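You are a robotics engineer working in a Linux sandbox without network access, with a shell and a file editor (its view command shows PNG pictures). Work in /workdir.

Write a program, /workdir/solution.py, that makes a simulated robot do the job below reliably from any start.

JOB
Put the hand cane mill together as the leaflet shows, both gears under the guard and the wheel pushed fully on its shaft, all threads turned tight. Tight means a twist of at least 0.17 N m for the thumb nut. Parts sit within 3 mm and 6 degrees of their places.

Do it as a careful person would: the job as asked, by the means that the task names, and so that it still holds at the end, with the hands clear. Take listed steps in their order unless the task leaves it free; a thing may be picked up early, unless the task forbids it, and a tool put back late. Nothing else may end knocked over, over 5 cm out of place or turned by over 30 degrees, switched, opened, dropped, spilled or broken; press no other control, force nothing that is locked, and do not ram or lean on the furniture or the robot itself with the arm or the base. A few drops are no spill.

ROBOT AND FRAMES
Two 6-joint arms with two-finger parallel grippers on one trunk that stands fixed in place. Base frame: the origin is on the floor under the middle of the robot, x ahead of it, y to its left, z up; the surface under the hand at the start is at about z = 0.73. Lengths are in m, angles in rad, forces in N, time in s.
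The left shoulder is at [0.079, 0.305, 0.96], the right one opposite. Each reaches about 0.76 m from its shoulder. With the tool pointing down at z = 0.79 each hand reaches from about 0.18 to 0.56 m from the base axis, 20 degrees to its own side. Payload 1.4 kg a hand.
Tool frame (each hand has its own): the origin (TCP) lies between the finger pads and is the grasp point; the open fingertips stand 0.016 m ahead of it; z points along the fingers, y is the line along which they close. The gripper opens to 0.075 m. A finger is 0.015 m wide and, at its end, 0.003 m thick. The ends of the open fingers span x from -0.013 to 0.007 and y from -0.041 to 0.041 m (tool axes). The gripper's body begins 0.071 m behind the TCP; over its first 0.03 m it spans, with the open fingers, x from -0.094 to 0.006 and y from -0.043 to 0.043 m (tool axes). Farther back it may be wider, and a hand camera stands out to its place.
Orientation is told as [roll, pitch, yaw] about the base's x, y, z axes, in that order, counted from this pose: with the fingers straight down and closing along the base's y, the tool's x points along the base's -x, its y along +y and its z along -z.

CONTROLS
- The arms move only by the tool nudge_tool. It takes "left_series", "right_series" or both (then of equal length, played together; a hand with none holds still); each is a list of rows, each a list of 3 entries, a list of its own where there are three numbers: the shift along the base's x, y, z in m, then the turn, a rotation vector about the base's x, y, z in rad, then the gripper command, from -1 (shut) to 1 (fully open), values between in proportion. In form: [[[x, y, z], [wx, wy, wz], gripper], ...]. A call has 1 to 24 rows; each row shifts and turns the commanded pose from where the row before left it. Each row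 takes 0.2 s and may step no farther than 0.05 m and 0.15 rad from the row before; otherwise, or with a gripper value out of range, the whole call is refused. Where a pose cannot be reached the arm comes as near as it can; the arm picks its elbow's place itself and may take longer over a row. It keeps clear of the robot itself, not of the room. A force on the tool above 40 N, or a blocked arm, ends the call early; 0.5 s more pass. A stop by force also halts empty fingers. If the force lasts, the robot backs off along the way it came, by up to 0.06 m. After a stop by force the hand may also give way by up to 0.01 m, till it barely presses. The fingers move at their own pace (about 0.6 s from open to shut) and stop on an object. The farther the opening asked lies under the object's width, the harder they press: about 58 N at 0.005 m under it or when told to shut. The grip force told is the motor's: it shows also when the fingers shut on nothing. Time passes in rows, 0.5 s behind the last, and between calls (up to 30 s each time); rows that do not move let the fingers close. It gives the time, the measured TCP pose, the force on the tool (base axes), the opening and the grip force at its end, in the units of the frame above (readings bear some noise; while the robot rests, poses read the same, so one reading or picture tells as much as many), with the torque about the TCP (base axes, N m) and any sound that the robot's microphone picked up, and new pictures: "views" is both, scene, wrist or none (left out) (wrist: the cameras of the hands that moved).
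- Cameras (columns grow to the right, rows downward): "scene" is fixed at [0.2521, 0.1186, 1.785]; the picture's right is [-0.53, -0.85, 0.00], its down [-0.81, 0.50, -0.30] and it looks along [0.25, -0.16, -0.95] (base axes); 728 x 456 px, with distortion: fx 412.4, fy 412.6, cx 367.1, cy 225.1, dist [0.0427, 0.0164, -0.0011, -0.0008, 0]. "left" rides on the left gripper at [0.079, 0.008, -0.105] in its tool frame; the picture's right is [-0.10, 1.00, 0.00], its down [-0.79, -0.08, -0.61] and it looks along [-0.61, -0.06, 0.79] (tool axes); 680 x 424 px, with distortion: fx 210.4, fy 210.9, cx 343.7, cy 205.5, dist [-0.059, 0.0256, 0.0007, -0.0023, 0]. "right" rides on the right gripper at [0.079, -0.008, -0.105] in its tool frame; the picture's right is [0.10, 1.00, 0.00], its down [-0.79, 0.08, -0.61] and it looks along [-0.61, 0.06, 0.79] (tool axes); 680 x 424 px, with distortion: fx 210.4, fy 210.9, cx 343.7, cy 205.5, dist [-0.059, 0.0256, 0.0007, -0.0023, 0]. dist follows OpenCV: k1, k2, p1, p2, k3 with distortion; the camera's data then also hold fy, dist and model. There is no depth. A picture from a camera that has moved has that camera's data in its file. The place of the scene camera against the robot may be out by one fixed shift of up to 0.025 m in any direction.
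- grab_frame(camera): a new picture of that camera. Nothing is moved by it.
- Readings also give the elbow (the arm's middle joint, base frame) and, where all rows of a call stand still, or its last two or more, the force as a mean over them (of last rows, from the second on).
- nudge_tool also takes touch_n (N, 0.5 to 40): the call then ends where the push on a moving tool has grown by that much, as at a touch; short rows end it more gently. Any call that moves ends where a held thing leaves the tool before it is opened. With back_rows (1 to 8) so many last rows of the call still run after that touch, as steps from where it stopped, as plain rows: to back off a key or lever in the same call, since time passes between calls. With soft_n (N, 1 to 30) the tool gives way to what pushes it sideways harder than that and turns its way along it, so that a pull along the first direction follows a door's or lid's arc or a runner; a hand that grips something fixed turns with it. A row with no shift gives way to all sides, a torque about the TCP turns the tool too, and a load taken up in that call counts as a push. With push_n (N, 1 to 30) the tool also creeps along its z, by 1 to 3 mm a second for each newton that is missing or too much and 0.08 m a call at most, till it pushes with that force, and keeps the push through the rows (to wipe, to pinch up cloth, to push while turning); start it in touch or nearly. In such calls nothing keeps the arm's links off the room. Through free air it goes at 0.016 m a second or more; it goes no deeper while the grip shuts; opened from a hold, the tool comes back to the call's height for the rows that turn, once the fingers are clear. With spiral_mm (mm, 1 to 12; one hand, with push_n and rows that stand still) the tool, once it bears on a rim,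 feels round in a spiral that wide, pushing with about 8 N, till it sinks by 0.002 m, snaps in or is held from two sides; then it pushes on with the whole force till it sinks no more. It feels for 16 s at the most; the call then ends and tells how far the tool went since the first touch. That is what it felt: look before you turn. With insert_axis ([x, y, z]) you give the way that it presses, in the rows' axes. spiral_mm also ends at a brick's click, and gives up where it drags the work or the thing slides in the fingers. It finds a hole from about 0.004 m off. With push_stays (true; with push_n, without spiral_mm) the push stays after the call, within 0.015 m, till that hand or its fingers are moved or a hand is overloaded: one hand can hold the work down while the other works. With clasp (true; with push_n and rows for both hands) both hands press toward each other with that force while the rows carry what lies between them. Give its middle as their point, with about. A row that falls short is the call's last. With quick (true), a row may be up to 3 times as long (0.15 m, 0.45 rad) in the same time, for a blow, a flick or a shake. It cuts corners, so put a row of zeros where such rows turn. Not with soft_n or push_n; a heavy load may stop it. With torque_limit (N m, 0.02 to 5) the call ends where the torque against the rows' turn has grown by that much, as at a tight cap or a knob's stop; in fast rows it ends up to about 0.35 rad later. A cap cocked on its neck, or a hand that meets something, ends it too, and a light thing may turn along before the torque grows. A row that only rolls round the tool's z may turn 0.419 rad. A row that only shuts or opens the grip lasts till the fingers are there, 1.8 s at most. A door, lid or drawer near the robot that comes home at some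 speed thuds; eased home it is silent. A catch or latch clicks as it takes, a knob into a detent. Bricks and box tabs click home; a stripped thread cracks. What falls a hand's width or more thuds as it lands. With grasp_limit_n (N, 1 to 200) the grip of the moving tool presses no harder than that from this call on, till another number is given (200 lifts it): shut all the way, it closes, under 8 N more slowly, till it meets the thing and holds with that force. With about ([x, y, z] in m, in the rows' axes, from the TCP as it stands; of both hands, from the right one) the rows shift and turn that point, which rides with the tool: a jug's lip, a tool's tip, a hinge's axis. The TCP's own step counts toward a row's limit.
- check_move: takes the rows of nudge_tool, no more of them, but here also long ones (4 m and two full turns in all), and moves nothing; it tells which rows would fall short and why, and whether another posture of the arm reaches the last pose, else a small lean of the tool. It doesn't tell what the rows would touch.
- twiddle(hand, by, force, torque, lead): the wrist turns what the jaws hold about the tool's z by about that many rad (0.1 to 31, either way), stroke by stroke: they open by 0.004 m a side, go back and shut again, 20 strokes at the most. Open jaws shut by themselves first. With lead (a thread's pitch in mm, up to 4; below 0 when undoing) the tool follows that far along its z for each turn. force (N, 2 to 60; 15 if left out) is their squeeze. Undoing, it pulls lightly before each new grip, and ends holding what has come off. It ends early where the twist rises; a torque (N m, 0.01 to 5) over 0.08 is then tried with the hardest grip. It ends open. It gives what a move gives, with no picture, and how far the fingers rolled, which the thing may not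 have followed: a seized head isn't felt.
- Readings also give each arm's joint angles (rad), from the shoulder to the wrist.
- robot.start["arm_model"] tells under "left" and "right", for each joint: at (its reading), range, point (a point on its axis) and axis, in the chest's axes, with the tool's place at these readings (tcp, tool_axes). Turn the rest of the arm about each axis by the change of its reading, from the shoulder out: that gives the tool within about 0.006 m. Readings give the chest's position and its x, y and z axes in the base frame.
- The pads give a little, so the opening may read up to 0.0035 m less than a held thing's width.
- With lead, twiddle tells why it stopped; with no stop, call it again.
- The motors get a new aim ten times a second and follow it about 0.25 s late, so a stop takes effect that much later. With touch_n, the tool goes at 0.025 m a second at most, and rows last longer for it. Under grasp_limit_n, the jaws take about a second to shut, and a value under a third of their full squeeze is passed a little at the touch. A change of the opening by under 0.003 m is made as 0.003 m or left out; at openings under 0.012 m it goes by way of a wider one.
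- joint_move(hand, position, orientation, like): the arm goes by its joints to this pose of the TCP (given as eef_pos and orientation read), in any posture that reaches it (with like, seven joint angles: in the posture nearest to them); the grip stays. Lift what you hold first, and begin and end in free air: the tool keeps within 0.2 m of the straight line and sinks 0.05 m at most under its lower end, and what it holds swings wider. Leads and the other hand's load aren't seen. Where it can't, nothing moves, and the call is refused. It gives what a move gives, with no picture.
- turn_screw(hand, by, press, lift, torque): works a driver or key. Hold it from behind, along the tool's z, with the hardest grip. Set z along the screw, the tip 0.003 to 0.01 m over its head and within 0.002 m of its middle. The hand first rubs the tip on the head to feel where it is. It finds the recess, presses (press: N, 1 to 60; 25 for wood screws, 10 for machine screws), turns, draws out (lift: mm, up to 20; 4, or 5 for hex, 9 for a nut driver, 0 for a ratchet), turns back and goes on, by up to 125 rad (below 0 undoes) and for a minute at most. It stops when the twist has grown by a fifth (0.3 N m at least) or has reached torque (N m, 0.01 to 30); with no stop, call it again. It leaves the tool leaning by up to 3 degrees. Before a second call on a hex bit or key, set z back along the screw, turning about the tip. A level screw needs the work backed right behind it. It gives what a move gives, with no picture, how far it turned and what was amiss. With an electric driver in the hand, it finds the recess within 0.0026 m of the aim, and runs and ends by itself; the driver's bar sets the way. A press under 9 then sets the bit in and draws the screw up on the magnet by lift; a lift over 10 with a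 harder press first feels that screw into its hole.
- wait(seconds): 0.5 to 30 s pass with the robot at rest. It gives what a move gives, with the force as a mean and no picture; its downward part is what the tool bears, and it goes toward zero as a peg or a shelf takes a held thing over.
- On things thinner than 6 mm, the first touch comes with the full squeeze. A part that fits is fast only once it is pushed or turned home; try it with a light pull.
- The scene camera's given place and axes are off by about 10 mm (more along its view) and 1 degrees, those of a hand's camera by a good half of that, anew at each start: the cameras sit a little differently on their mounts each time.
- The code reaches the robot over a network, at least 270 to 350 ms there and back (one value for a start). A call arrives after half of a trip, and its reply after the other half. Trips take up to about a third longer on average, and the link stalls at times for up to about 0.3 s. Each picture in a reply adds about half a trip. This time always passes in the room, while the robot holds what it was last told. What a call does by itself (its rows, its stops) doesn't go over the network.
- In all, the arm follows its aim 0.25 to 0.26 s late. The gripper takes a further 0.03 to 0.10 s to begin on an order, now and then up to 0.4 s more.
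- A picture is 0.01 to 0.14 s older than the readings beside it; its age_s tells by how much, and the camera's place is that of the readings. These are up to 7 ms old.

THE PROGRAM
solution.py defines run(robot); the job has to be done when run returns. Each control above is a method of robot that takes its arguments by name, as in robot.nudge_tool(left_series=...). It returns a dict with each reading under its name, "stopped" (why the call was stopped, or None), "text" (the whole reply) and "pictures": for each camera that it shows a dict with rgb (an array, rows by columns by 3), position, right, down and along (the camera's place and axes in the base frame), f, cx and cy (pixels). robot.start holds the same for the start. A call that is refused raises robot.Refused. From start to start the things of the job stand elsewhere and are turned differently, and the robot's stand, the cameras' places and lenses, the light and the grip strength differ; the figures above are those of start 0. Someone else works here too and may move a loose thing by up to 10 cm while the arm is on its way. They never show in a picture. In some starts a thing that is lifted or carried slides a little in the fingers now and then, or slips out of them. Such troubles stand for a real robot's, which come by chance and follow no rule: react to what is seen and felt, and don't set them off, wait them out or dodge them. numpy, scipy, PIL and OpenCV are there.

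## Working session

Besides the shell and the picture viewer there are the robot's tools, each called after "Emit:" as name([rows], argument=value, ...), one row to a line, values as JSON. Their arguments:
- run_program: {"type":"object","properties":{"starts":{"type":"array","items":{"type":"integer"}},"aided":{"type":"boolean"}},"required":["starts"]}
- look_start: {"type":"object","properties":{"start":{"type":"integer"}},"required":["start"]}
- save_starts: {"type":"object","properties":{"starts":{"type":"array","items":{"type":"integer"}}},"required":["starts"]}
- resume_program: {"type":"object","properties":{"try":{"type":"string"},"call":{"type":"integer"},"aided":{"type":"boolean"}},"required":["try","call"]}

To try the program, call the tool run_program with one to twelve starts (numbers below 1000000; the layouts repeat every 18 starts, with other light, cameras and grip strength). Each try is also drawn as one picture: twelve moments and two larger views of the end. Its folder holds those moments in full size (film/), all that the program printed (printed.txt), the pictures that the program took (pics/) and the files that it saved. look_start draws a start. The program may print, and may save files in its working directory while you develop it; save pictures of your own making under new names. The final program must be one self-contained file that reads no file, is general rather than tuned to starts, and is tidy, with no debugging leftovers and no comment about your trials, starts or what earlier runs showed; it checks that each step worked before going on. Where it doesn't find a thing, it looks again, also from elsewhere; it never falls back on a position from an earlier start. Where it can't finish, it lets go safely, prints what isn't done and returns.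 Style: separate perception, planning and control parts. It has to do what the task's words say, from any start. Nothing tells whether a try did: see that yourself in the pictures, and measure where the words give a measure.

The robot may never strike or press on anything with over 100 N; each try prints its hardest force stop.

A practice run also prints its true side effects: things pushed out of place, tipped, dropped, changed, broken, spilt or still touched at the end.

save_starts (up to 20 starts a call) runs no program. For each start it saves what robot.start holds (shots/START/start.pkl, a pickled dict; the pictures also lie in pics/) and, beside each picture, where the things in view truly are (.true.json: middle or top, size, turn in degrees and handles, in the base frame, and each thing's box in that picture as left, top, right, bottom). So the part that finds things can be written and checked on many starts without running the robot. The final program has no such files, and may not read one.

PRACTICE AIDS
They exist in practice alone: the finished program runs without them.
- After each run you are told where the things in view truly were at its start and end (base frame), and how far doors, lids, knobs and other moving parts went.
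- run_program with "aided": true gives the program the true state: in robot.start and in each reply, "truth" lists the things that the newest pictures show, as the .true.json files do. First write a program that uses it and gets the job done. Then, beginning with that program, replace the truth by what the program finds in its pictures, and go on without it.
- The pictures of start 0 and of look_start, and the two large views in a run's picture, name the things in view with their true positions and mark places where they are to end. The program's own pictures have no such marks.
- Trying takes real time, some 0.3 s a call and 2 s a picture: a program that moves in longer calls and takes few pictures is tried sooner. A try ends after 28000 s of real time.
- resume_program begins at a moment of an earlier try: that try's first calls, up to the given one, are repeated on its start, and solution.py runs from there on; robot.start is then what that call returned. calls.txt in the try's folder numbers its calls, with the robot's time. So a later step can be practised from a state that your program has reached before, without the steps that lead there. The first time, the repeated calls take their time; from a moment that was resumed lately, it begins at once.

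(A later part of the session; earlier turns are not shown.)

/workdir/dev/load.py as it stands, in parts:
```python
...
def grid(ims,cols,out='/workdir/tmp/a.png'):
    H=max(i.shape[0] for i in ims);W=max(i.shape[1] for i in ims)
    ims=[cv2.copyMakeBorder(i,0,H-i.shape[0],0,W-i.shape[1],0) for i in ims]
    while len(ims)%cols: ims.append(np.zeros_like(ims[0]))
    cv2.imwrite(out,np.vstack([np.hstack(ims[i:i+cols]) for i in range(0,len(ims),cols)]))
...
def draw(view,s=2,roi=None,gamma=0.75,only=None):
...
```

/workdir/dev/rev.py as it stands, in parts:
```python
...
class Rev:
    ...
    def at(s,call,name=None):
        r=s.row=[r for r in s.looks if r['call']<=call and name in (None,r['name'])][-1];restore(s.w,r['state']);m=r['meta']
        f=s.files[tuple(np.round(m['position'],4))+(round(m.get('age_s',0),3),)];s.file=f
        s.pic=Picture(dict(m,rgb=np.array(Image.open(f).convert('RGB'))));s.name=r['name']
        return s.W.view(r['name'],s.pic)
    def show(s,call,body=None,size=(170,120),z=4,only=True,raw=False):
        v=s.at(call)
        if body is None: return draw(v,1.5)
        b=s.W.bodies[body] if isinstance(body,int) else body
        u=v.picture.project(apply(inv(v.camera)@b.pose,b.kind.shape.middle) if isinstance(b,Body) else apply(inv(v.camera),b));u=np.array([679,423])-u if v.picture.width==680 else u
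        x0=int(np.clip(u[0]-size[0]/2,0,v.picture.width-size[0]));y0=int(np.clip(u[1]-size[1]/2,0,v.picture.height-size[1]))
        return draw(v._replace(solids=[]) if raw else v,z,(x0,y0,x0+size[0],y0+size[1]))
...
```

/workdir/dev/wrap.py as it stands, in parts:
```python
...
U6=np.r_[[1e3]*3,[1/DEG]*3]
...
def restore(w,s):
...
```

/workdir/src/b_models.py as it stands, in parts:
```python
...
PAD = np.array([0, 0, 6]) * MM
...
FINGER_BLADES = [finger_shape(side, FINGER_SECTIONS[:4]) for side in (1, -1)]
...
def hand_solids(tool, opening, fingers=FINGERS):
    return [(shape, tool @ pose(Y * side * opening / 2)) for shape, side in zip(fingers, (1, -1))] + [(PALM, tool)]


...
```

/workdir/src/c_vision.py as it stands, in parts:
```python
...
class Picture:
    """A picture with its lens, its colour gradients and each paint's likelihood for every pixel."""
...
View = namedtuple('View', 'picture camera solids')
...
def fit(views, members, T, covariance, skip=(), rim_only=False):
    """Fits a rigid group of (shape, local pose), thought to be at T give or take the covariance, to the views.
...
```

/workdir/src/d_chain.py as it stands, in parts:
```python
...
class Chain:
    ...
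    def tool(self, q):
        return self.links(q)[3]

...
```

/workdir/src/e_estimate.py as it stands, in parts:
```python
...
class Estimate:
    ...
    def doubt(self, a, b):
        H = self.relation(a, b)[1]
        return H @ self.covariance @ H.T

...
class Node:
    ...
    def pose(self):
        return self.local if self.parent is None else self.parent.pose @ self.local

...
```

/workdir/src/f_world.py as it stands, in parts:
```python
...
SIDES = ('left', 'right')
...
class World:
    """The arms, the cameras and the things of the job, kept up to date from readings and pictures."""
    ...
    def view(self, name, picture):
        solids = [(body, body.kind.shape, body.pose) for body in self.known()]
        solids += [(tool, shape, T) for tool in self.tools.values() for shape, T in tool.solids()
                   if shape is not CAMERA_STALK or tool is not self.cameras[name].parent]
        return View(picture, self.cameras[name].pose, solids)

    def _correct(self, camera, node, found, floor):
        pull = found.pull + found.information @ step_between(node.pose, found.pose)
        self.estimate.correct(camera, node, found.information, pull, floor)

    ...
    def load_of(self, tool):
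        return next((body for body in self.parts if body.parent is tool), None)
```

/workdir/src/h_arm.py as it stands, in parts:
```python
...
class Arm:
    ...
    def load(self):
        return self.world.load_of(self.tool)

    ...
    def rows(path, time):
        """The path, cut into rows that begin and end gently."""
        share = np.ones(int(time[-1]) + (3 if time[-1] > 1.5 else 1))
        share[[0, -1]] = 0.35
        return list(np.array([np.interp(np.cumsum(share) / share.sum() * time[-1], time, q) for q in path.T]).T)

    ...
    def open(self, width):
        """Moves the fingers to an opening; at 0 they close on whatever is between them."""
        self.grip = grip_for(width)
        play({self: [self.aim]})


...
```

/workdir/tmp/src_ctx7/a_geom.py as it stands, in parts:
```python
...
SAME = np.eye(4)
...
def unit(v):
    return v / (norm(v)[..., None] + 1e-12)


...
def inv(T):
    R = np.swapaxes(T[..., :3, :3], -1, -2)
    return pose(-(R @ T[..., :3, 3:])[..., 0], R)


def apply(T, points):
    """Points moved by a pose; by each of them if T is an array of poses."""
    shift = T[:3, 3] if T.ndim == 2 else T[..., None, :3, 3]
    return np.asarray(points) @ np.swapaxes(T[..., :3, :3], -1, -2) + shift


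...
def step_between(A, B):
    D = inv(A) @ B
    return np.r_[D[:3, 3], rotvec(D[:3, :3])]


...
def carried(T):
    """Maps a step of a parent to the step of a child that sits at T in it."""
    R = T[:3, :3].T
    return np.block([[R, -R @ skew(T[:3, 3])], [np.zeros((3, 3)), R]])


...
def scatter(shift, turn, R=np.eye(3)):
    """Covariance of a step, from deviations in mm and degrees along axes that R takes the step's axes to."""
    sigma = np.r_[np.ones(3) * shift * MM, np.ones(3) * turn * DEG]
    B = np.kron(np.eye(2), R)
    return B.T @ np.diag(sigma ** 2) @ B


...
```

```bash
cd /workdir && cat > tmp/v.py <<'EOF'
exec(open('/workdir/dev/rev.py').read())
R=Rev('023_start22')
ims=[R.show(c,3,size=(260,200),z=2.6) for c in (256,263,265,277)]
grid(ims,2)
for c in (14,256,263,277):
    R.at(c);W=R.W
    print(c,W.finger_looks,[(k,v.errors) for k,v in W.cameras.items() if hasattr(v,'errors')], W.tools['left'].opening)
EOF
python tmp/v.py; cat src/f_world.py
```

```text
14 {'left': 0, 'right': 4} [] 0.0751
256 {'left': 0, 'right': 5} [] 0.044
263 {'left': 0, 'right': 5} [] 0.0226
277 {'left': 0, 'right': 5} [] 0.0226


# ======================================================================================
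# Perception: searching the pictures for things
# ======================================================================================
COLOURS = (BLUE, BRASS, RED, YELLOW)


def some_of(rows, count):
    return rows[np.linspace(0, len(rows) - 1, min(count, len(rows))).astype(int)]


def paint_marks(members, count):
    """About count points (x, y, z, paint) inside the coloured solids of a group, as many for each member."""
    marks = [np.c_[apply(T, shape.marks[:, :3]), shape.marks[:, 3]][np.isin(shape.marks[:, 3], COLOURS)]
             for shape, T in members]
    return np.vstack([some_of(m, count // max(sum(len(m) > 0 for m in marks), 1)) for m in marks])


class Clues:
    """The paints and edges in a view that the known things do not account for."""

    def __init__(self, view, skip, middle):
        self.picture, self.to_camera = picture, to_camera = view.picture, inv(view.camera)
        self.scale = picture.focal[0] / norm(apply(to_camera, middle))
        free = np.ones((picture.height, picture.width), np.float32)
        for shape, T in in_camera(view, skip):
            for corners in shape.corners[1 if shape.paints[0] == WHITE and len(shape.corners) > 1 else 0:]:
                points = apply(T, corners)
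                if points[:, 2].min() > 0.005:
                    cv2.fillConvexPoly(free, cv2.convexHull(picture.project(points).round().astype(np.int32)), 0)
        self.free = free = cv2.erode(free, np.ones((3, 3)))
        blur = max(2 * MM * self.scale, 0.5)
        grain = cv2.GaussianBlur(picture.grain * free[..., None], (0, 0), blur) * np.hypot(1, blur)
        self.grain = grain / np.maximum(norm(grain), 1)[..., None]
        self.paints = {paint: cv2.GaussianBlur(picture.paints[paint] * free, (0, 0), blur) for paint in COLOURS}

    def _at(self, image, points):
        pixels = self.picture.project(points)
        return np.concatenate([self.picture.sample(image, pixels[i:i + 30000]) for i in range(0, len(pixels), 30000)])

    def interest(self, kind, points):
        """How much of the kind's paint, or else how many edges, there are around each point."""
        image = self.paints[kind.paint] if kind.paint in COLOURS else norm(self.grain) ** 2
        image = cv2.GaussianBlur(image, (0, 0), 0.35 * kind.shape.radius * self.scale)
        return self._at(image, apply(self.to_camera, points)[:, None])[:, 0]

    def paint_score(self, marks, poses):
        poses = (self.to_camera @ poses).astype(np.float32)
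        return sum(self._at(self.paints[paint], apply(poses, marks[marks[:, 3] == paint, :3].astype(np.float32))).sum(1)
                   for paint in set(marks[:, 3])) / max(len(marks), 1)

    def edge_score(self, shape, poses, count):
        poses, edges = (self.to_camera @ poses).astype(np.float32), shape.edges
        index = np.r_[some_of(np.flatnonzero(~edges.smooth), count),
                      some_of(np.flatnonzero(edges.smooth), int(count * edges.smooth.sum() / (~edges.smooth).sum()))]
        points, along, normals = (v[index].astype(np.float32) for v in edges[:3])
        eye = inv(poses)[:, :3, 3].astype(np.float32)
        front = [eye @ n.T > (n * points).sum(1) for n in (normals[:, 0], normals[:, 1])]
        weight = np.where(front[0] != front[1], 1, 0.5 * (front[0] & ~edges.smooth[index]))
        ends = [apply(poses, points + k * along) for k in (0, 1e-3)]
        u, v = np.moveaxis(ends[1][..., :2] / ends[1][..., 2:] - ends[0][..., :2] / ends[0][..., 2:], -1, 0)
        grain = self._at(self.grain, ends[0])
        agree = (grain[..., 0] * (v * v - u * u) - grain[..., 1] * 2 * u * v) / (u * u + v * v + 1e-12)
        return (weight * agree).sum(1) / weight.sum(1)


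def resting_turns(kind, beds, step):
    """The poses, about its middle, in which a thing can rest, leaving out those that look alike."""
    found = []
    for bed in beds:
        alike = (abs((bed @ kind.twins)[:, 2, :3] - bed[2, :3]).max(1) < 0.01).sum()
        found += [flat_pose(0, 0, 0, yaw) @ bed for yaw in np.arange(0, 2 * np.pi / alike - 1e-3, step)]
    return np.array(found)


def apart(kind, A, B):
    """The largest distance between like points of a thing in the poses A (an array) and B."""
    corners = kind.shape.middle + np.vstack([np.diag(kind.shape.high - kind.shape.low), np.zeros(3)]) / 2
    return norm(apply(A[:, None] @ kind.twins, corners) - apply(B, corners)).max(-1).min(-1)


def find(kind, views, places, skip, beds, contents=(), most_places=1200, tries=10):
    """The fits, best first, of a thing with its contents that rests at one of the places (points on a support)."""
    clues = [Clues(view, skip, places.mean(0)) for view in views]
    if len(places) > most_places:
        lifted = places + Z * min(kind.shape.high - kind.shape.low) / 2
        places = places[np.argsort(-sum(clue.interest(kind, lifted) for clue in clues))[:most_places]]
    members = [(kind.shape, SAME)] + [(k.shape, T) for k, T in contents]
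    poses = resting_turns(kind, beds, min(15 * DEG, 0.011 / kind.shape.radius))
    poses = shifted(poses[None], places[:, None]).reshape(-1, 4, 4)
    for mark_count, edge_count, keep in ((14, 0 if len(paint_marks(members, 14)) else 16, 30000), (28, 30, 2500),
                                         (60, 150, 400)):
        sample = paint_marks(members, mark_count)
        score = np.concatenate([sum(clue.paint_score(sample, batch)
                                    + (clue.edge_score(kind.shape, batch, edge_count) if edge_count else 0)
                                    for clue in clues) for batch in np.array_split(poses, len(poses) // 4000 + 1)])
        poses = poses[np.argsort(-score)[:keep]]
    fits = []
    while len(poses) and len(fits) < tries:
        T = poses[0]
        poses = poses[apart(kind, poses, T) > max(0.3 * kind.shape.radius, 0.008)]
        turn = min(6, 0.3 / kind.shape.radius)
        doubt = scatter((3, 3, 7), (turn / 2, turn / 2, turn), T[:3, :3])
        fits.append(fit(views, members, T, doubt, skip))
    return sorted((f for f in fits if f.count), key=lambda f: -merit(f))


def crease_contrast(view, shaft):
    """How clear an edge the view shows along the roller's hexagon end, for each of 30 turns of its six creases."""
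    picture, angles = view.picture, np.arange(180) * 2 * DEG
    outward, T = np.c_[0 * angles, np.cos(angles), np.sin(angles)], inv(view.camera) @ shaft.pose
    points = apply(T, (7 * outward[:, None] + np.arange(72, 91, 2)[:, None] * X) * MM)
    hidden = first_hits(in_camera(view, [shaft]), unit(points).reshape(-1, 3))[0].reshape(180, -1) < norm(points)
    facing = ramp(-(outward @ T[:3, :3].T * unit(points[:, 0])).sum(1), 0.6, 0.8)
    pixels = picture.project(points)
    along = unit(pixels[:, -1] - pixels[:, 0])[:, :, None, None]
    slope = picture.sample(picture.slope_y, pixels) * along[:, 0] - picture.sample(picture.slope_x, pixels) * along[:, 1]
    contrast = facing * norm((slope * (picture.shows(points) & ~hidden)[..., None]).mean(1))
    return contrast.reshape(6, 30).sum(0) / (facing.reshape(6, 30).sum(0) + 0.2)


def evidence(found):
    return (found.score - 0.25) * found.count


def merit(found):
    return (found.score - 0.25) * found.count ** 0.5


# ======================================================================================
# Perception: what is known of the room
# ======================================================================================
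SIDES = ('left', 'right')
CREDIBLE = 0.44
Shot = namedtuple('Shot', 'name picture camera')


def credible(found):
    return found.score > CREDIBLE and found.count >= 20


def nudges(body):
    """The ways in which a thing may have been pushed along what it stands on."""
    return [scatter((s, s, 0.3), (0.3, 0.3, a), body.pose[:3, :3]) for s, a in ((2.5, 4), (7, 12))]


def slips(body):
    """The ways in which a held thing may have slid between the fingers."""
    return [scatter((s, 0.1 * s, s), (0.3 * a, a, 0.3 * a), body.local[:3, :3]) for s, a in ((1.5, 2.5), (5, 9))]


def middle_of(body):
    return apply(body.pose, body.kind.shape.middle)


def read_pose(reply, side):
    roll, pitch, yaw = reply[side + '_orientation']
    return pose(reply[side + '_eef_pos'], turns(Z, yaw) @ turns(Y, pitch) @ turns(X, roll) @ TOOL_DOWN)


def given_pose(data):
    return pose(data['position'], orthonormal(np.c_[data['right'], data['down'], data['along']]))


def ground(xs, ys, spacing):
    return np.array(list(itertools.product(np.arange(*xs, spacing), np.arange(*ys, spacing), [TABLE])))


class World:
    """The arms, the cameras and the things of the job, kept up to date from readings and pictures."""

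    def __init__(self, start):
        self.estimate = estimate = Estimate()
        chest = pose(start['chest position'], orthonormal(np.transpose(start['chest axes'])))
        self.tools = {side: Tool(estimate, Chain(start['arm_model'][side], chest)) for side in SIDES}
        self.follow(start)
        given = {name: given_pose(data) for name, data in start['pictures'].items()}
        self.cameras = {side: Node(estimate, self.tools[side], inv(read_pose(start, side)) @ given[side],
                                   scatter((3.5, 3.5, 5.5), 0.35)) for side in SIDES}
        self.cameras['scene'] = Node(estimate, None, given['scene'], scatter((14, 14, 20), 0.9))
        self.frame = Body(estimate, FRAME)
        self.trays = [Body(estimate, kind) for kind in KIT]
        self.kit = {tray: [(Body(estimate, kind), T) for kind, T in KIT[tray.kind]] for tray in self.trays}
        self.parts = [body for tray in self.trays for body, _ in self.kit[tray]]
        self.bodies = [self.frame] + self.trays + self.parts
        self.shaft = next(body for body in self.parts if body.kind is LONG)
        self.finger_looks = dict.fromkeys(SIDES, 0)

    def follow(self, reply):
        for side, tool in self.tools.items():
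            coarse = tool.chain.posture(reply[side + '_joint angles'])
            fine = tool.chain.solve(shifted(read_pose(reply, side), tool.chain.shift))
            tool.follow(fine if abs(fine - coarse).max() < 0.03 else coarse, reply[side + '_grip_width'])

    def known(self):
        return [body for body in self.bodies if not body.lost]

    def back_edge(self):
        """How far ahead the trays end."""
        return max((apply(tray.pose, tray.kind.shape.vertices)[:, 0].max() for tray in self.trays if not tray.lost), default=0.7)

    def view(self, name, picture):
        solids = [(body, body.kind.shape, body.pose) for body in self.known()]
        solids += [(tool, shape, T) for tool in self.tools.values() for shape, T in tool.solids()
                   if shape is not CAMERA_STALK or tool is not self.cameras[name].parent]
        return View(picture, self.cameras[name].pose, solids)

    def _correct(self, camera, node, found, floor):
        pull = found.pull + found.information @ step_between(node.pose, found.pose)
        self.estimate.correct(camera, node, found.information, pull, floor)

    def take_in(self, name, body, found, slack=0.0):
        """Corrects the estimate by a fit. Blur changes how large and how tilted a thing looks, so those count for less."""
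        camera, shape = self.cameras[name], body.kind.shape
        ray = apply(inv(body.pose), camera.pose[:3, 3]) - shape.middle
        smallness, at_middle = norm(ray) / shape.radius, carried(pose(-shape.middle))
        blur = smallness * Z * norm(ray) * (1.0 if name == 'scene' else 1.4), smallness * (X + Y) * 0.011 / shape.radius
        floor = at_middle @ scatter(*blur, aligning(unit(ray), Z)) @ at_middle.T
        self._correct(camera, body, found, floor + scatter(0.12 + 0.8 * norm(ray) + 2 * slack, 0.08 + 0.5 * slack))

    def find_layout(self, name, picture):
        """Looks for whichever of the frame and the trays are not known yet."""
        reaches = [((0.25, 0.75), (-0.5, 0.5), 0.005), ((0.38, 0.72), (0, 0.7), 0.008), ((0.38, 0.72), (-0.7, 0), 0.008)]
        for body, region in zip([self.frame] + self.trays, reaches):
            if body.lost:
                view, kind, contents = self.view(name, picture), body.kind, KIT.get(body.kind, ())
                fits = find(kind, [view], ground(*region), (), kind.every_bed, contents, 5000 if contents else 900, 4)
                if fits and fits[0].score > CREDIBLE:
                    T = fits[0].pose
                    body.reset(None, flat_pose(*T[:2, 3], TABLE, heading(T)), scatter((40, 40, 0.3), (0.05, 0.05, 5)))
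                    self.take_in(name, body, fits[0], 1.0)
                    body.lost = False
                    for part, local in self.kit.get(body, ()):
                        part.reset(body, local, scatter((1.2, 1.2, 0.3), (0.4, 0.4, 1.5), local[:3, :3]))
                        part.lost = part.kind is CHUTE

    def _fit_fingers(self, name, picture):
        """Finds how the camera sits on its hand from the outline of the fingers."""
        tool, camera = self.tools[name], self.cameras[name]
        found = fit([self.view(name, picture)], hand_solids(SAME, tool.opening, FINGER_BLADES)[:2], tool.pose,
                    self.estimate.doubt(camera, tool) + scatter(0.5, 0.1), [tool], rim_only=True)
        if found.score > 0.55:
            self._correct(camera, tool, found, scatter(1.2, 0.4))
            self.finger_looks[name] += 1

    def _blur(self, name, picture, body):
        """How many pixels the body may lie from where it is expected."""
        T = inv(self.cameras[name].pose) @ body.pose
        middle = carried(pose(body.kind.shape.middle))[:3]
        doubt = middle @ self.estimate.doubt(self.cameras[name], body) @ middle.T
        return np.sqrt(np.trace(doubt) / 2) * picture.focal[0] / norm(apply(T, body.kind.shape.middle))

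    def _orient(self, name, picture, bodies):
        """Finds roughly where the camera is from the paints and then the edges of the bodies, as one rigid group."""
        anchor, view = bodies[0], self.view(name, picture)
        members = [(body.kind.shape, inv(anchor.pose) @ body.pose) for body in bodies]
        doubt = self.estimate.doubt(self.cameras[name], anchor)
        draws = 1.3 * RANDOM.standard_normal((12000, 6))
        steps = draws @ square_root(doubt).T
        poses = anchor.pose @ pose(steps[:, :3], Rotation.from_rotvec(steps[:, 3:]).as_matrix())
        score = Clues(view, self.bodies, anchor.pose[:3, 3]).paint_score(paint_marks(members, 120), poses)
        for k in np.argsort(0.002 * (draws ** 2).sum(1) - score)[[0, 3, 10]]:
            found = fit([view], members, poses[k], 0.15 * doubt + scatter(2, 0.3), bodies)
            if found.score > CREDIBLE:
                return self.take_in(name, anchor, found, 0.7)

    @staticmethod
    def _best_fit(views, body, doubt, shifts):
        """A fit of the body where it is expected or, if that fits clearly better, moved by one of the shifts."""
        found, moved = fit(views, [(body.kind.shape, SAME)], body.pose, doubt, [body]), None
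        for shift in shifts:
            other = fit(views, [(body.kind.shape, SAME)], body.pose, doubt + shift, [body])
            if (credible(other) and other.score > found.score + 0.03
                    and evidence(other) > evidence(found) + 0.1 * abs(evidence(found)) + min(7, 0.2 * other.count)):
                found, moved = other, shift
        return found, moved

    def measure(self, name, picture, body, shifts=()):
        """Fits one body, and takes the fit in if the picture bears it out.

        shifts lists covariances of ways in which it may have moved.
        """
        doubt = self.estimate.doubt(self.cameras[name], body) * 1.5 + scatter(0.3, 0.15)
        found, moved = self._best_fit([self.view(name, picture)], body, doubt, shifts)
        if credible(found):
            if moved is not None:
                body.loosen(moved)
                body.unsure = True
            self.take_in(name, body, found)
        return found

    def triangulate(self, body, shots):
        """Settles how a thing sits in the hand from shots that both hands' cameras took of it as it is now."""
        views = [self.view(shot.name, shot.picture) for shot in shots]
        found = self._best_fit(views, body, scatter(1, 1.5), slips(body))[0]
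        if credible(found):
            body.reset(body.parent, inv(body.parent.pose) @ found.pose, scatter(0.8, 1.0))
            for shot in shots:
                self.measure(shot.name, shot.picture, body)

    def look(self, name, picture, shifts=None):
        """Brings the estimate in line with a picture, and gives the fits of the bodies that it shows.

        shifts maps bodies that may have moved to the ways in which they may have.
        """
        camera, shifts = self.cameras[name], shifts or {}
        if name in SIDES and self.finger_looks[name] < 5 and not self.load_of(camera.parent):
            self._fit_fingers(name, picture)

        def size(body):
            points = apply(inv(camera.pose) @ body.pose, body.kind.shape.marks[:, :3])
            return picture.shows(points).mean() * body.kind.shape.radius / norm(points).mean()

        shown = sorted((body for body in self.known() if size(body) > 0.02), key=size, reverse=True)
        at_rest = [body for body in shown if not body.held]
        if len(at_rest) > 2 and min(self._blur(name, picture, body) for body in at_rest) > 4:
            self._orient(name, picture, at_rest[:12])
        shown.sort(key=lambda body: body in shifts and body is not self.frame)
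        shifts = {self.frame: nudges(self.frame)[:1], **shifts}
        return {body: self.measure(name, picture, body, shifts.get(body, ()))
                for body in shown if self._blur(name, picture, body) < 9}

    def places(self, middle, radius, spacing=0.005):
        """Points near the middle on which a thing can rest: on the table, in the trays and on the frame's base."""
        points = ground(middle[0] + np.array([-radius, radius]), middle[1] + np.array([-radius, radius]), spacing)
        points = points[(norm(points[:, :2] - middle[:2]) < radius) & (points[:, 0] > NEAR_EDGE)
                        & (points[:, 0] < self.back_edge() + 0.04)]
        for body, height in [(tray, TRAY_FLOOR) for tray in self.trays] + [(self.frame, FRAME_BASE)]:
            over = (abs(apply(inv(body.pose), points)[:, :2]) < body.kind.shape.high[:2]).all(1)
            points[over & (not body.lost), 2] = TABLE + height
        return points

    def search(self, body, shot, middle, radius):
        """Fits, best first, of a lost body near the middle."""
        views = [self.view(shot.name, shot.picture)._replace(camera=shot.camera)]
        kind, places = body.kind, self.places(middle, radius)
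        fits = find(kind, views, places, [body], kind.every_bed) if len(places) else []
        fits.append(fit(views, [(kind.shape, SAME)], body.pose, scatter(3, 4), [body]))
        return sorted((f for f in fits if f.count >= 20 and self._has_room(body, f.pose)), key=merit, reverse=True)

    def _has_room(self, body, T):
        points = apply(T, body.kind.shape.marks[:, :3])
        return all((other.kind.shape.distance(apply(inv(other.pose), points)) < -3 * MM).mean() < 0.2
                   for other in self.known() if other is not body)

    def adopt(self, body, found):
        """Takes a fit as the pose of a body that was lost."""
        body.reset(None, found.pose, np.linalg.inv(found.information + np.linalg.inv(scatter(3, 4))) + scatter(2, 1.5))
        body.lost, body.seat = False, None
        if (abs(apply(inv(self.frame.pose) @ body.pose, body.kind.shape.middle)[:2]) < (0.125, 0.085)).all():
            body.move_to(self.frame)

    def constrain(self, a, b, T, covariance):
        """Takes in that node b is at T in node a, give or take the covariance."""
        information = np.linalg.inv(covariance)
        pull = information @ step_between(self.estimate.relation(a, b)[0], T)
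        self.estimate.correct(a, b, information, pull, np.zeros((6, 6)))

    def grasp(self, body, tool, grasp):
        """Closing fingers draw a thing to their middle and square it to their faces."""
        body.move_to(tool)
        body.seat, body.unsure = None, False
        body.loosen(scatter((0.3, 2.0, 0.3), (2.5, 0.6, 2.5), body.local[:3, :3]))
        self.constrain(body, tool, grasp, scatter((50, 0.5, 50), (0.8, 50, 0.8)))
        tool.load = min(body.kind.mass, 1.0)

    def release(self, body, parent=None):
        body.parent.load = 0.0
        body.move_to(parent)

    def load_of(self, tool):
        return next((body for body in self.parts if body.parent is tool), None)
```

View /workdir/tmp/a.png

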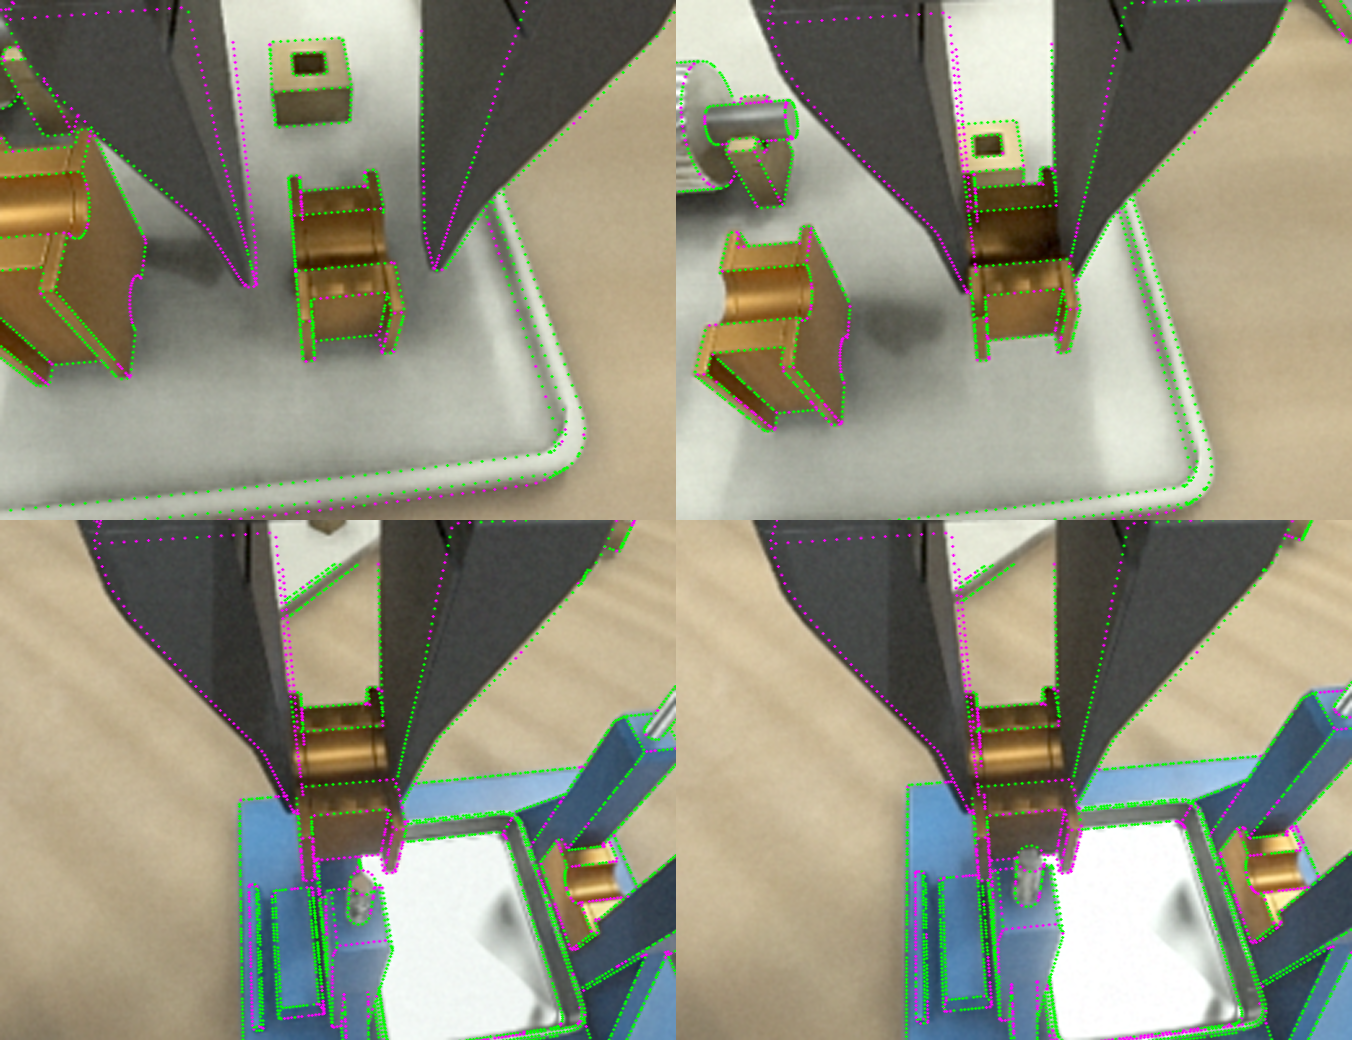

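```bash
cd /workdir && cat > tmp/v.py <<'EOF'
exec(open('/workdir/dev/rev.py').read())
R=Rev('023_start22')
st=R.L['start']
W=World(st);name='left';pic=Picture(st['pictures'][name]);tool,camera=W.tools[name],W.cameras[name]
ims=[]
for k in range(3):
    f=fit([W.view(name,pic)],hand_solids(SAME,tool.opening,FINGER_BLADES)[:2],tool.pose,W.estimate.doubt(camera,tool)+scatter(.5,.1),[tool],rim_only=True)
    print(f.score,f.count,step_between(tool.pose,f.pose)*U6)
v=W.view(name,pic);ims.append(draw(v,2))
v=v._replace(solids=[(tool,s,T) for s,T in hand_solids(f.pose,tool.opening,FINGER_BLADES)[:2]]);ims.append(draw(v,2))
grid([i[:520] for i in ims],1)
print({k:v for k,v in st['pictures'][name].items() if k!='rgb'})
for r in R.looks[:40]:
    if r['name']=='left' and r['call']:
        v=R.at(r['call'],'left');W=R.W;tool,camera=W.tools[name],W.cameras[name]
        for cov in (scatter((3.5,3.5,5.5),.35),):
            f=fit([v],hand_solids(SAME,tool.opening,FINGER_BLADES)[:2],tool.pose,carried(inv(tool.pose)@camera.pose)@cov@carried(inv(tool.pose)@camera.pose).T+scatter(.5,.1),[tool],rim_only=True)
            print(r['call'],tool.opening,'%.2f'%f.score,f.count,step_between(tool.pose,f.pose)*U6,camera.local[:3,3]*1e3)
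EOF
python tmp/v.py; for d in runs/02[23]_start*; do python - $d <<'EOF'
import pickle,sys
L=pickle.load(open(sys.argv[1]+'/log.pkl','rb'));ls=[r for r in L['rows'] if r['kind']=='look']
print(sys.argv[1],[ (r['call'],list(r['state']['fl'].values())) for r in ls if r['call']<=14][-1],list(ls[-1]['state']['fl'].values()))
EOF
done
```

```text
0.5457386941058233 358 [ 9.41 -0.82  1.86 -0.72 -0.17  0.07]
0.5429931189057812 358 [ 9.43 -0.81  1.85 -0.71 -0.15  0.08]
0.5521383123472493 358 [ 9.44 -0.82  1.86 -0.73 -0.14  0.06]
{'position': array([0.25, 0.23, 1.11]), 'right': array([ 0.1 ,  0.99, -0.01]), 'down': array([ 0.79, -0.08,  0.61]), 'along': array([ 0.61, -0.07, -0.79]), 'f': 210.4, 'cx': 343.7, 'cy': 205.5, 'fy': 210.9, 'dist': array([-0.06,  0.03,  0.  , -0.  ,  0.  ]), 'model': 'radial', 'age_s': 0.091}
10 0.0751 0.53 358 [-0.45  1.89  3.28 -0.51 -0.08  0.11] [  70.1    10.37 -102.55]
12 0.0751 0.50 355 [-1.13  1.26  3.52 -0.63 -0.21 -0.05] [  69.45    9.88 -102.59]
14 0.0751 0.51 357 [-0.66  1.28  3.55 -0.64 -0.07 -0.14] [  69.81    9.95 -102.29]
16 0.0751 0.52 358 [-0.33  1.59  4.07 -0.58 -0.07  0.05] [  70.18   10.22 -101.95]
18 0.0751 0.50 357 [-0.81  1.24  2.31 -0.35 -0.24  0.1 ] [  69.53    9.95 -102.87]
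22 0.0751 0.50 357 [-1.28  0.62  2.56 -0.41 -0.1   0.02] [  69.32    9.57 -103.45]
24 0.0751 0.54 357 [-0.5   0.76  2.26 -0.47 -0.07 -0.  ] [  70.03    9.81 -103.63]
26 0.0751 0.53 356 [-0.5   0.82  2.18 -0.47 -0.06 -0.05] [  70.01    9.96 -103.67]
30 0.0751 0.50 355 [-0.79  0.73  1.99 -0.32 -0.16  0.09] [  69.82    9.97 -103.88]
33 0.0751 0.54 357 [-0.48  0.82  1.83 -0.43 -0.01  0.03] [  69.93   10.03 -103.88]
35 0.0751 0.53 359 [-0.58  0.77  1.14 -0.12 -0.08  0.23] [  69.81    9.95 -104.08]
37 0.0751 0.53 357 [-0.49  0.67  1.18 -0.13 -0.04  0.22] [  69.79    9.94 -104.27]
39 0.0751 0.52 355 [-0.54  0.64  1.94 -0.25 -0.01  0.11] [  69.84    9.92 -103.85]
48 0.037 0.53 348 [ 1.74  1.14 -2.29 -0.1   0.17  0.23] [  69.75   10.15 -103.67]
51 0.037 0.54 350 [ 1.79  1.15 -2.18 -0.1   0.16  0.21] [  69.8    10.17 -103.59]
53 0.037 0.53 350 [ 1.81  1.15 -2.13 -0.1   0.16  0.18] [  69.82   10.18 -103.54]
82 0.037 0.54 348 [ 1.78  1.24 -2.1  -0.1   0.16  0.27] [  69.84   10.35 -103.45]
87 0.027 0.49 338 [ 2.52  1.24 -2.76 -0.07  0.39  0.28] [  69.85   10.25 -103.58]
91 0.027 0.50 339 [ 2.72  1.23 -3.14 -0.09  0.5   0.17] [  69.9    10.24 -103.81]
93 0.027 0.27 197 [ 8.61  1.56 -4.64 -0.09 -0.19  0.07] [  69.9    10.24 -103.82]
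100 0.0022 0.40 240 [ 4.41  1.47 -3.86 -0.03  0.62  0.04] [  69.9    10.13 -103.89]
102 0.0022 0.34 242 [ 4.29  1.56 -3.82 -0.08  0.59 -0.14] [  69.86   10.23 -104.  ]
112 0.0192 0.40 311 [ 3.17  1.24 -3.44  0.19  0.56  1.28] [  69.87   10.23 -103.97]
115 0.0263 0.45 342 [ 3.96  1.42 -6.71 -0.06 -0.11  0.2 ] [  69.93   10.21 -103.8 ]
117 0.0263 0.48 339 [ 2.67  1.22 -3.08 -0.04  0.41  0.37] [  69.91   10.23 -103.87]
119 0.0263 0.43 339 [ 2.7   1.26 -3.19 -0.1   0.47  0.09] [  69.88   10.22 -103.92]
runs/022_start0 (14, [0, 0]) [0, 1]
runs/022_start11 (14, [0, 1]) [0, 5]
runs/022_start13 (14, [0, 0]) [1, 0]
runs/022_start15 (14, [0, 2]) [0, 5]
runs/022_start17 (14, [0, 0]) [0, 0]
runs/022_start2 (14, [1, 3]) [1, 5]
runs/022_start4 (13, [0, 1]) [2, 1]
runs/022_start6 (14, [4, 1]) [5, 5]
runs/023_start11 (14, [0, 2]) [0, 5]
runs/023_start13 (14, [1, 0]) [3, 0]
runs/023_start17 (14, [0, 0]) [0, 0]
runs/023_start19 (14, [0, 0]) [0, 0]
runs/023_start21 (14, [0, 0]) [0, 1]
runs/023_start22 (14, [0, 4]) [0, 5]
runs/023_start32 (14, [2, 0]) [5, 1]
runs/023_start6 (14, [4, 4]) [5, 5]
```

View /workdir/tmp/a.png

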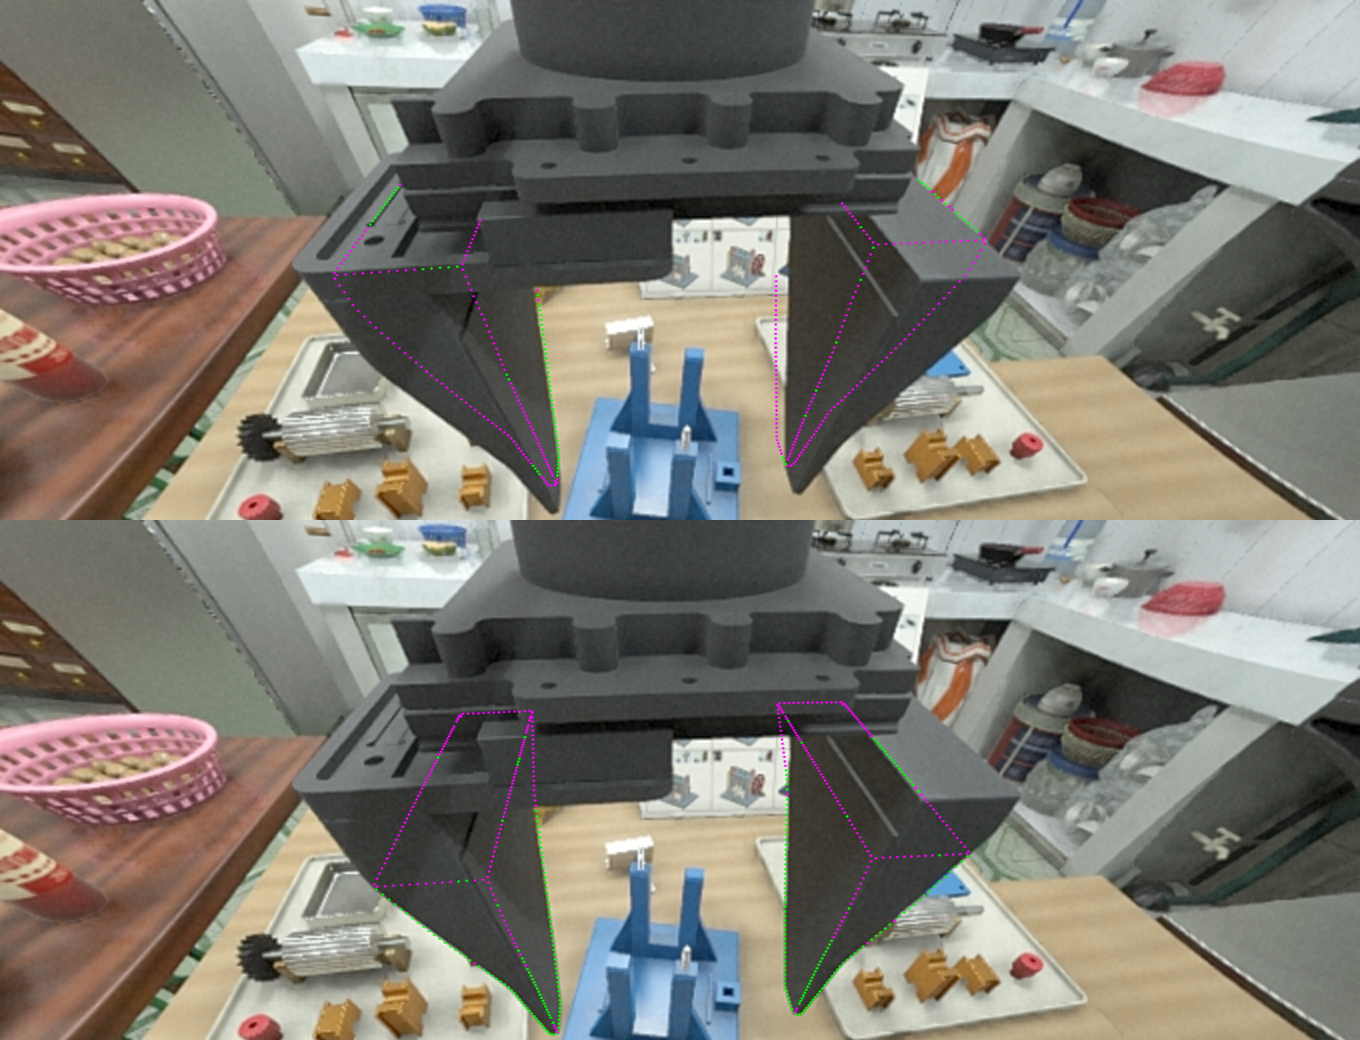

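```bash
cd /workdir && cat > tmp/fing.py <<'EOF'
exec(open('/workdir/dev/rev.py').read())
out=[]
for d in sorted(glob.glob('/workdir/runs/02[23]_start*')):
    R=Rev(os.path.basename(d));W=R.W
    restore(R.w,R.looks[-1]['state']);final={s:W.cameras[s].local.copy() for s in SIDES}
    for name in SIDES:
        got={}
        for r in R.looks:
            if r['name']!=name or not r['call']: continue
            restore(R.w,r['state']);tool=W.tools[name]
            key=int(tool.opening*1e3//12)
            if W.load_of(tool) or len(got.get(key,[]))>=3 or tool.pose[2,3]<.79: continue
            try: v=R.at(r['call'],name)
            except KeyError: continue
            got.setdefault(key,[]).append((R.file,r['meta'],tool.opening))
        out.append((os.path.basename(d),name,final[name],[g for k in sorted(got) for g in got[k]]))
pickle.dump(out,open('/workdir/tmp/fing.pkl','wb'))
EOF
python tmp/fing.py; cat > tmp/fing2.py <<'EOF'
exec(open('/workdir/dev/load.py').read())
from PIL import Image
D=pickle.load(open('/workdir/tmp/fing.pkl','rb'));rows=[]
for run,name,C,shots in D:
    s=''
    for f,m,op in shots:
        pic=Picture(dict(m,rgb=np.array(Image.open(f).convert('RGB'))))
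        v=View(pic,C,[]);F=fit([v],hand_solids(SAME,op,FINGER_BLADES)[:2],SAME,scatter(2.5,.3),[],rim_only=True)
        st=step_between(SAME,F.pose)*U6;ray=unit(-C[:3,3]);rows.append((len(rows),name=='left',op*1e3,F.score,st[:3]@ray,st[:3]@np.cross(Y,ray),st[1],*st[3:]))
    r=np.array(rows[-len(shots):]);print(run,name,C[:3,3]*1e3,'score %.2f'%np.median(r[:,3]),'ray by opening',' '.join('%.0f:%.1f'%(a,b) for a,b in r[::3,[2,4]]),'| up %.1f y %.1f'%(np.median(r[:,5]),np.median(r[:,6])),np.median(r[:,7:],0))
EOF
python tmp/fing2.py
```

```text
022_start0 left [  70.59    8.07 -103.51] score 0.47 ray by opening 19:-6.0 31:-5.1 39:-4.0 56:-1.1 75:1.9 | up -0.4 y 0.8 [-0.13 -0.16  0.16]
022_start0 right [  83.89  -10.55 -104.55] score 0.50 ray by opening 32:-2.6 37:-2.2 57:-0.7 75:0.3 | up 0.9 y -0.7 [ 0.15  0.4  -0.24]
022_start11 left [  86.19    9.54 -114.01] score 0.49 ray by opening 12:-0.6 32:0.1 39:0.2 50:-1.5 75:1.2 | up 1.1 y 0.7 [-0.11  0.63  0.19]
022_start11 right [  82.47   -8.82 -109.79] score 0.51 ray by opening 30:-3.5 37:-2.9 58:-1.5 75:0.2 | up 0.4 y -0.8 [ 0.32  0.13 -0.25]
022_start13 left [  84.02   13.86 -111.93] score 0.50 ray by opening 19:-3.1 31:-2.2 37:-2.4 56:-1.2 75:0.3 | up 0.3 y 1.1 [-0.02  0.39  0.2 ]
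022_start13 right [  85.26   -8.18 -111.9 ] score 0.41 ray by opening 31:-2.4 39:-1.3 66:-0.3 75:0.7 | up 1.2 y -0.8 [ 0.26  0.29 -0.07]
022_start15 left [  71.36   13.27 -105.2 ] score 0.47 ray by opening 12:-4.6 32:-3.7 37:-3.3 49:-2.5 75:1.1 | up 0.0 y 0.9 [-0.08  0.1   0.09]
022_start15 right [ 77.3  -15.73 -97.18] score 0.48 ray by opening 32:-3.6 39:-2.6 58:-0.2 75:1.0 | up 0.3 y -1.1 [0.15 0.   0.03]
022_start17 left [  83.96    3.46 -115.52] score 0.45 ray by opening 19:0.2 37:-4.3 75:0.0 | up -0.5 y -0.2 [-0.09  0.21  0.16]
022_start17 right [  81.68   -4.77 -108.69] score 0.47 ray by opening 39:-3.0 75:0.3 | up 0.6 y -0.4 [ 0.27  0.14 -0.04]
022_start2 left [  71.96   13.57 -107.4 ] score 0.49 ray by opening 19:-1.4 32:-1.0 37:-4.7 56:-0.3 75:1.4 | up 0.3 y 0.7 [-0.06  0.27  0.25]
022_start2 right [  91.73   -9.54 -105.63] score 0.52 ray by opening 32:-4.2 39:-3.6 58:-1.9 75:0.8 | up 0.9 y -0.7 [ 0.11  0.26 -0.09]
022_start4 left [  81.73    9.86 -108.94] score 0.52 ray by opening 20:-4.5 30:-3.8 37:-3.5 75:-0.6 | up 0.2 y 1.0 [-0.04  0.28  0.27]
022_start4 right [  72.83  -13.54 -103.93] score 0.47 ray by opening 32:-5.1 37:-4.2 58:-1.4 75:0.8 | up -0.0 y -0.9 [ 0.29 -0.06 -0.17]
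022_start6 left [  81.85    9.54 -100.9 ] score 0.54 ray by opening 0:-4.3 26:-4.9 37:-4.3 54:-2.6 62:-0.5 75:1.0 | up 0.9 y 1.0 [-0.08  0.22  0.2 ]
022_start6 right [  78.65  -11.4  -102.27] score 0.51 ray by opening 0:-2.0 31:-3.1 37:-2.9 66:-0.8 75:0.9 | up 0.6 y -1.1 [ 0.2   0.34 -0.16]
023_start11 left [  86.33    9.7  -114.55] score 0.47 ray by opening 19:-1.2 27:-1.1 37:-0.3 58:-1.6 75:0.5 | up 1.1 y 0.9 [-0.07  0.76  0.21]
023_start11 right [  82.76   -8.09 -110.09] score 0.51 ray by opening 19:-4.4 26:-4.5 37:-3.2 66:-0.9 75:-0.1 | up 0.5 y -0.6 [ 0.22  0.32 -0.17]
023_start13 left [  84.04   13.51 -111.67] score 0.51 ray by opening 19:-3.2 26:-2.5 37:-2.4 58:-1.1 66:-0.2 75:0.5 | up 0.5 y 1.1 [-0.01  0.34  0.18]
023_start13 right [  85.     -8.61 -112.48] score 0.43 ray by opening 31:-2.4 39:-1.9 66:-0.7 75:0.3 | up 0.8 y -0.6 [ 0.22  0.23 -0.29]
023_start17 left [  84.43    3.36 -115.03] score 0.46 ray by opening 0:2.9 27:-5.8 37:-4.1 53:-1.3 66:-1.9 75:0.7 | up -0.1 y 0.1 [0.   0.2  0.21]
023_start17 right [  81.43   -4.74 -109.66] score 0.47 ray by opening 0:-2.4 39:-3.7 57:-1.8 75:-0.3 | up -0.2 y -0.3 [ 0.18  0.02 -0.07]
023_start19 left [  81.22   14.73 -110.58] score 0.43 ray by opening 0:-0.8 32:-2.3 37:-1.9 56:-0.9 66:0.1 75:-0.3 | up 0.7 y 0.8 [-0.07  0.38  0.35]
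023_start19 right [  77.39   -8.47 -110.7 ] score 0.44 ray by opening 32:-6.0 37:-3.2 66:0.5 75:-0.5 | up 0.4 y -0.7 [ 0.18  0.05 -0.11]
023_start21 left [  80.29   10.57 -110.17] score 0.48 ray by opening 19:-2.4 31:-1.8 37:-1.7 58:-0.6 66:-0.7 75:0.1 | up 0.7 y 0.9 [-0.14  0.56  0.32]
023_start21 right [  72.2    -6.94 -101.09] score 0.47 ray by opening 32:-1.5 39:-1.3 66:-0.1 75:0.6 | up 0.0 y -0.8 [ 0.26  0.13 -0.23]
023_start22 left [  69.6    10.72 -104.37] score 0.50 ray by opening 19:-5.1 37:-3.4 61:-1.4 75:1.6 | up 0.2 y 1.2 [-0.17  0.15  0.26]
023_start22 right [  82.08  -11.59 -103.41] score 0.52 ray by opening 37:-3.4 75:0.5 | up 0.1 y -1.0 [ 0.21  0.11 -0.15]
023_start32 left [  73.74   10.98 -102.65] score 0.48 ray by opening 19:-6.9 26:-7.4 37:-4.1 58:-1.6 66:0.3 75:1.0 | up -0.2 y 0.8 [-0.07  0.06  0.05]
023_start32 right [  81.48   -3.89 -102.66] score 0.46 ray by opening 32:-3.0 37:-2.6 58:-1.0 75:-0.1 | up 0.4 y -0.2 [ 0.03  0.09 -0.04]
023_start6 left [  81.57    9.73 -100.93] score 0.53 ray by opening 19:-5.8 33:-3.9 37:-4.0 66:0.2 75:1.3 | up 0.7 y 1.0 [-0.02  0.24  0.18]
023_start6 right [  78.66  -10.46 -102.28] score 0.53 ray by opening 20:-3.6 26:-3.5 37:-2.9 56:-1.2 66:-0.7 75:1.1 | up 0.4 y -0.7 [ 0.12  0.33 -0.09]
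```

```bash
cd /workdir && cat > tmp/fing3.py <<'EOF'
exec(open('/workdir/dev/rev.py').read())
for d in sorted(glob.glob('/workdir/runs/02[23]_start*')):
    R=Rev(os.path.basename(d));W=R.W
    restore(R.w,R.looks[-1]['state']);final={s:W.cameras[s].local.copy() for s in SIDES}
    restore(R.w,[r for r in R.looks if r['call']<=14][-1]['state']);early={s:W.cameras[s].local.copy() for s in SIDES}
    st=R.L['start'];W=World(st);s=os.path.basename(d)
    for name in SIDES:
        pic=Picture(st['pictures'][name]);tool,camera=W.tools[name],W.cameras[name]
        f=fit([W.view(name,pic)],hand_solids(SAME,tool.opening,FINGER_BLADES)[:2],tool.pose,W.estimate.doubt(camera,tool)+scatter(.5,.1),[tool],rim_only=True)
        W._correct(camera,tool,f,scatter(1.2,.4))
        e=lambda C:(apply(C@inv(final[name]),PAD)-PAD)*1e3
        s+=' | %.2f fingers %s survey %s'%(f.score,e(camera.local).round(1),e(early[name]).round(1))
    print(s)
EOF
python tmp/fing3.py
```

```text
022_start0 | 0.51 fingers [ 1.1 -0.5 -1.6] survey [ 1.4  1.6 -1.4] | 0.56 fingers [-0.5  0.9 -2.2] survey [ 1.   1.8 -1.7]
022_start11 | 0.53 fingers [-0.3 -0.6 -1.2] survey [ 0.1  0.6 -1.2] | 0.53 fingers [-0.2  0.6 -1.1] survey [-0.   0.3 -0.8]
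022_start13 | 0.54 fingers [-0.  -1.4  0.1] survey [ 0.8  0.8 -0.3] | 0.53 fingers [-0.7  0.7 -0.9] survey [0.1 1.7 0.2]
022_start15 | 0.50 fingers [ 1.3 -1.2 -0.9] survey [ 0.8  2.4 -2.5] | 0.57 fingers [ 0.5  1.8 -0.7] survey [ 0.6  0.5 -1. ]
022_start17 | 0.49 fingers [0.6 0.7 2.3] survey [0.9 3.4 4.2] | 0.52 fingers [ 0.  -0.1 -0.2] survey [ 1.1 -0.4 -2.6]
022_start2 | 0.53 fingers [ 1.2 -1.1 -0.9] survey [ 0.4 -0.1 -0.9] | 0.54 fingers [-1.   0.6 -0.3] survey [-0.4  0.5 -1.7]
022_start4 | 0.53 fingers [ 0.  -0.6  0.7] survey [-0.6 -0.2 -0.7] | 0.56 fingers [ 0.9  1.4 -0.7] survey [ 1.7  1.7 -1.4]
022_start6 | 0.57 fingers [-0.7 -0.9 -2.1] survey [-0.2 -0.4 -2. ] | 0.56 fingers [-0.2  1.2 -1.3] survey [-1.   1.  -1.3]
023_start11 | 0.52 fingers [-0.5 -0.7 -0.6] survey [-0.1  1.1 -0.2] | 0.53 fingers [-0.2  0.4 -0.1] survey [-0.5  0.4 -0.3]
023_start13 | 0.56 fingers [ 0.  -1.3 -0.1] survey [ 0.4 -0.2 -0.5] | 0.53 fingers [-0.4  0.6 -0.2] survey [0.1 2.  0.5]
023_start17 | 0.48 fingers [0.4 0.5 2. ] survey [0.9 3.1 3.4] | 0.52 fingers [ 0.2 -0.1  0.6] survey [ 0.9 -0.6 -1.8]
023_start19 | 0.45 fingers [-0.4 -1.2 -0. ] survey [ 0.6  1.2 -2.4] | 0.49 fingers [ 0.3  0.6 -2. ] survey [2.6 1.2 1.9]
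023_start21 | 0.48 fingers [ 0.2 -0.9 -0.2] survey [-2.2  1.7 -1.4] | 0.53 fingers [ 1.   0.5 -0.6] survey [-0.4  0.2 -2.5]
023_start22 | 0.55 fingers [ 1.4 -1.2 -1.3] survey [-0.1  0.3  2. ] | 0.59 fingers [ 0.1  1.2 -0.9] survey [-0.1  1.  -0.7]
023_start32 | 0.54 fingers [ 0.7 -0.9 -1.1] survey [ 0.6 -0.7 -1.6] | 0.48 fingers [-0.3 -0.2 -2.9] survey [-3.2  0.7 -0.5]
023_start6 | 0.56 fingers [-0.4 -0.8 -2. ] survey [ 0.  -0.3 -1.9] | 0.56 fingers [-0.   0.8 -1.2] survey [ 0.3  0.7 -1.1]
```

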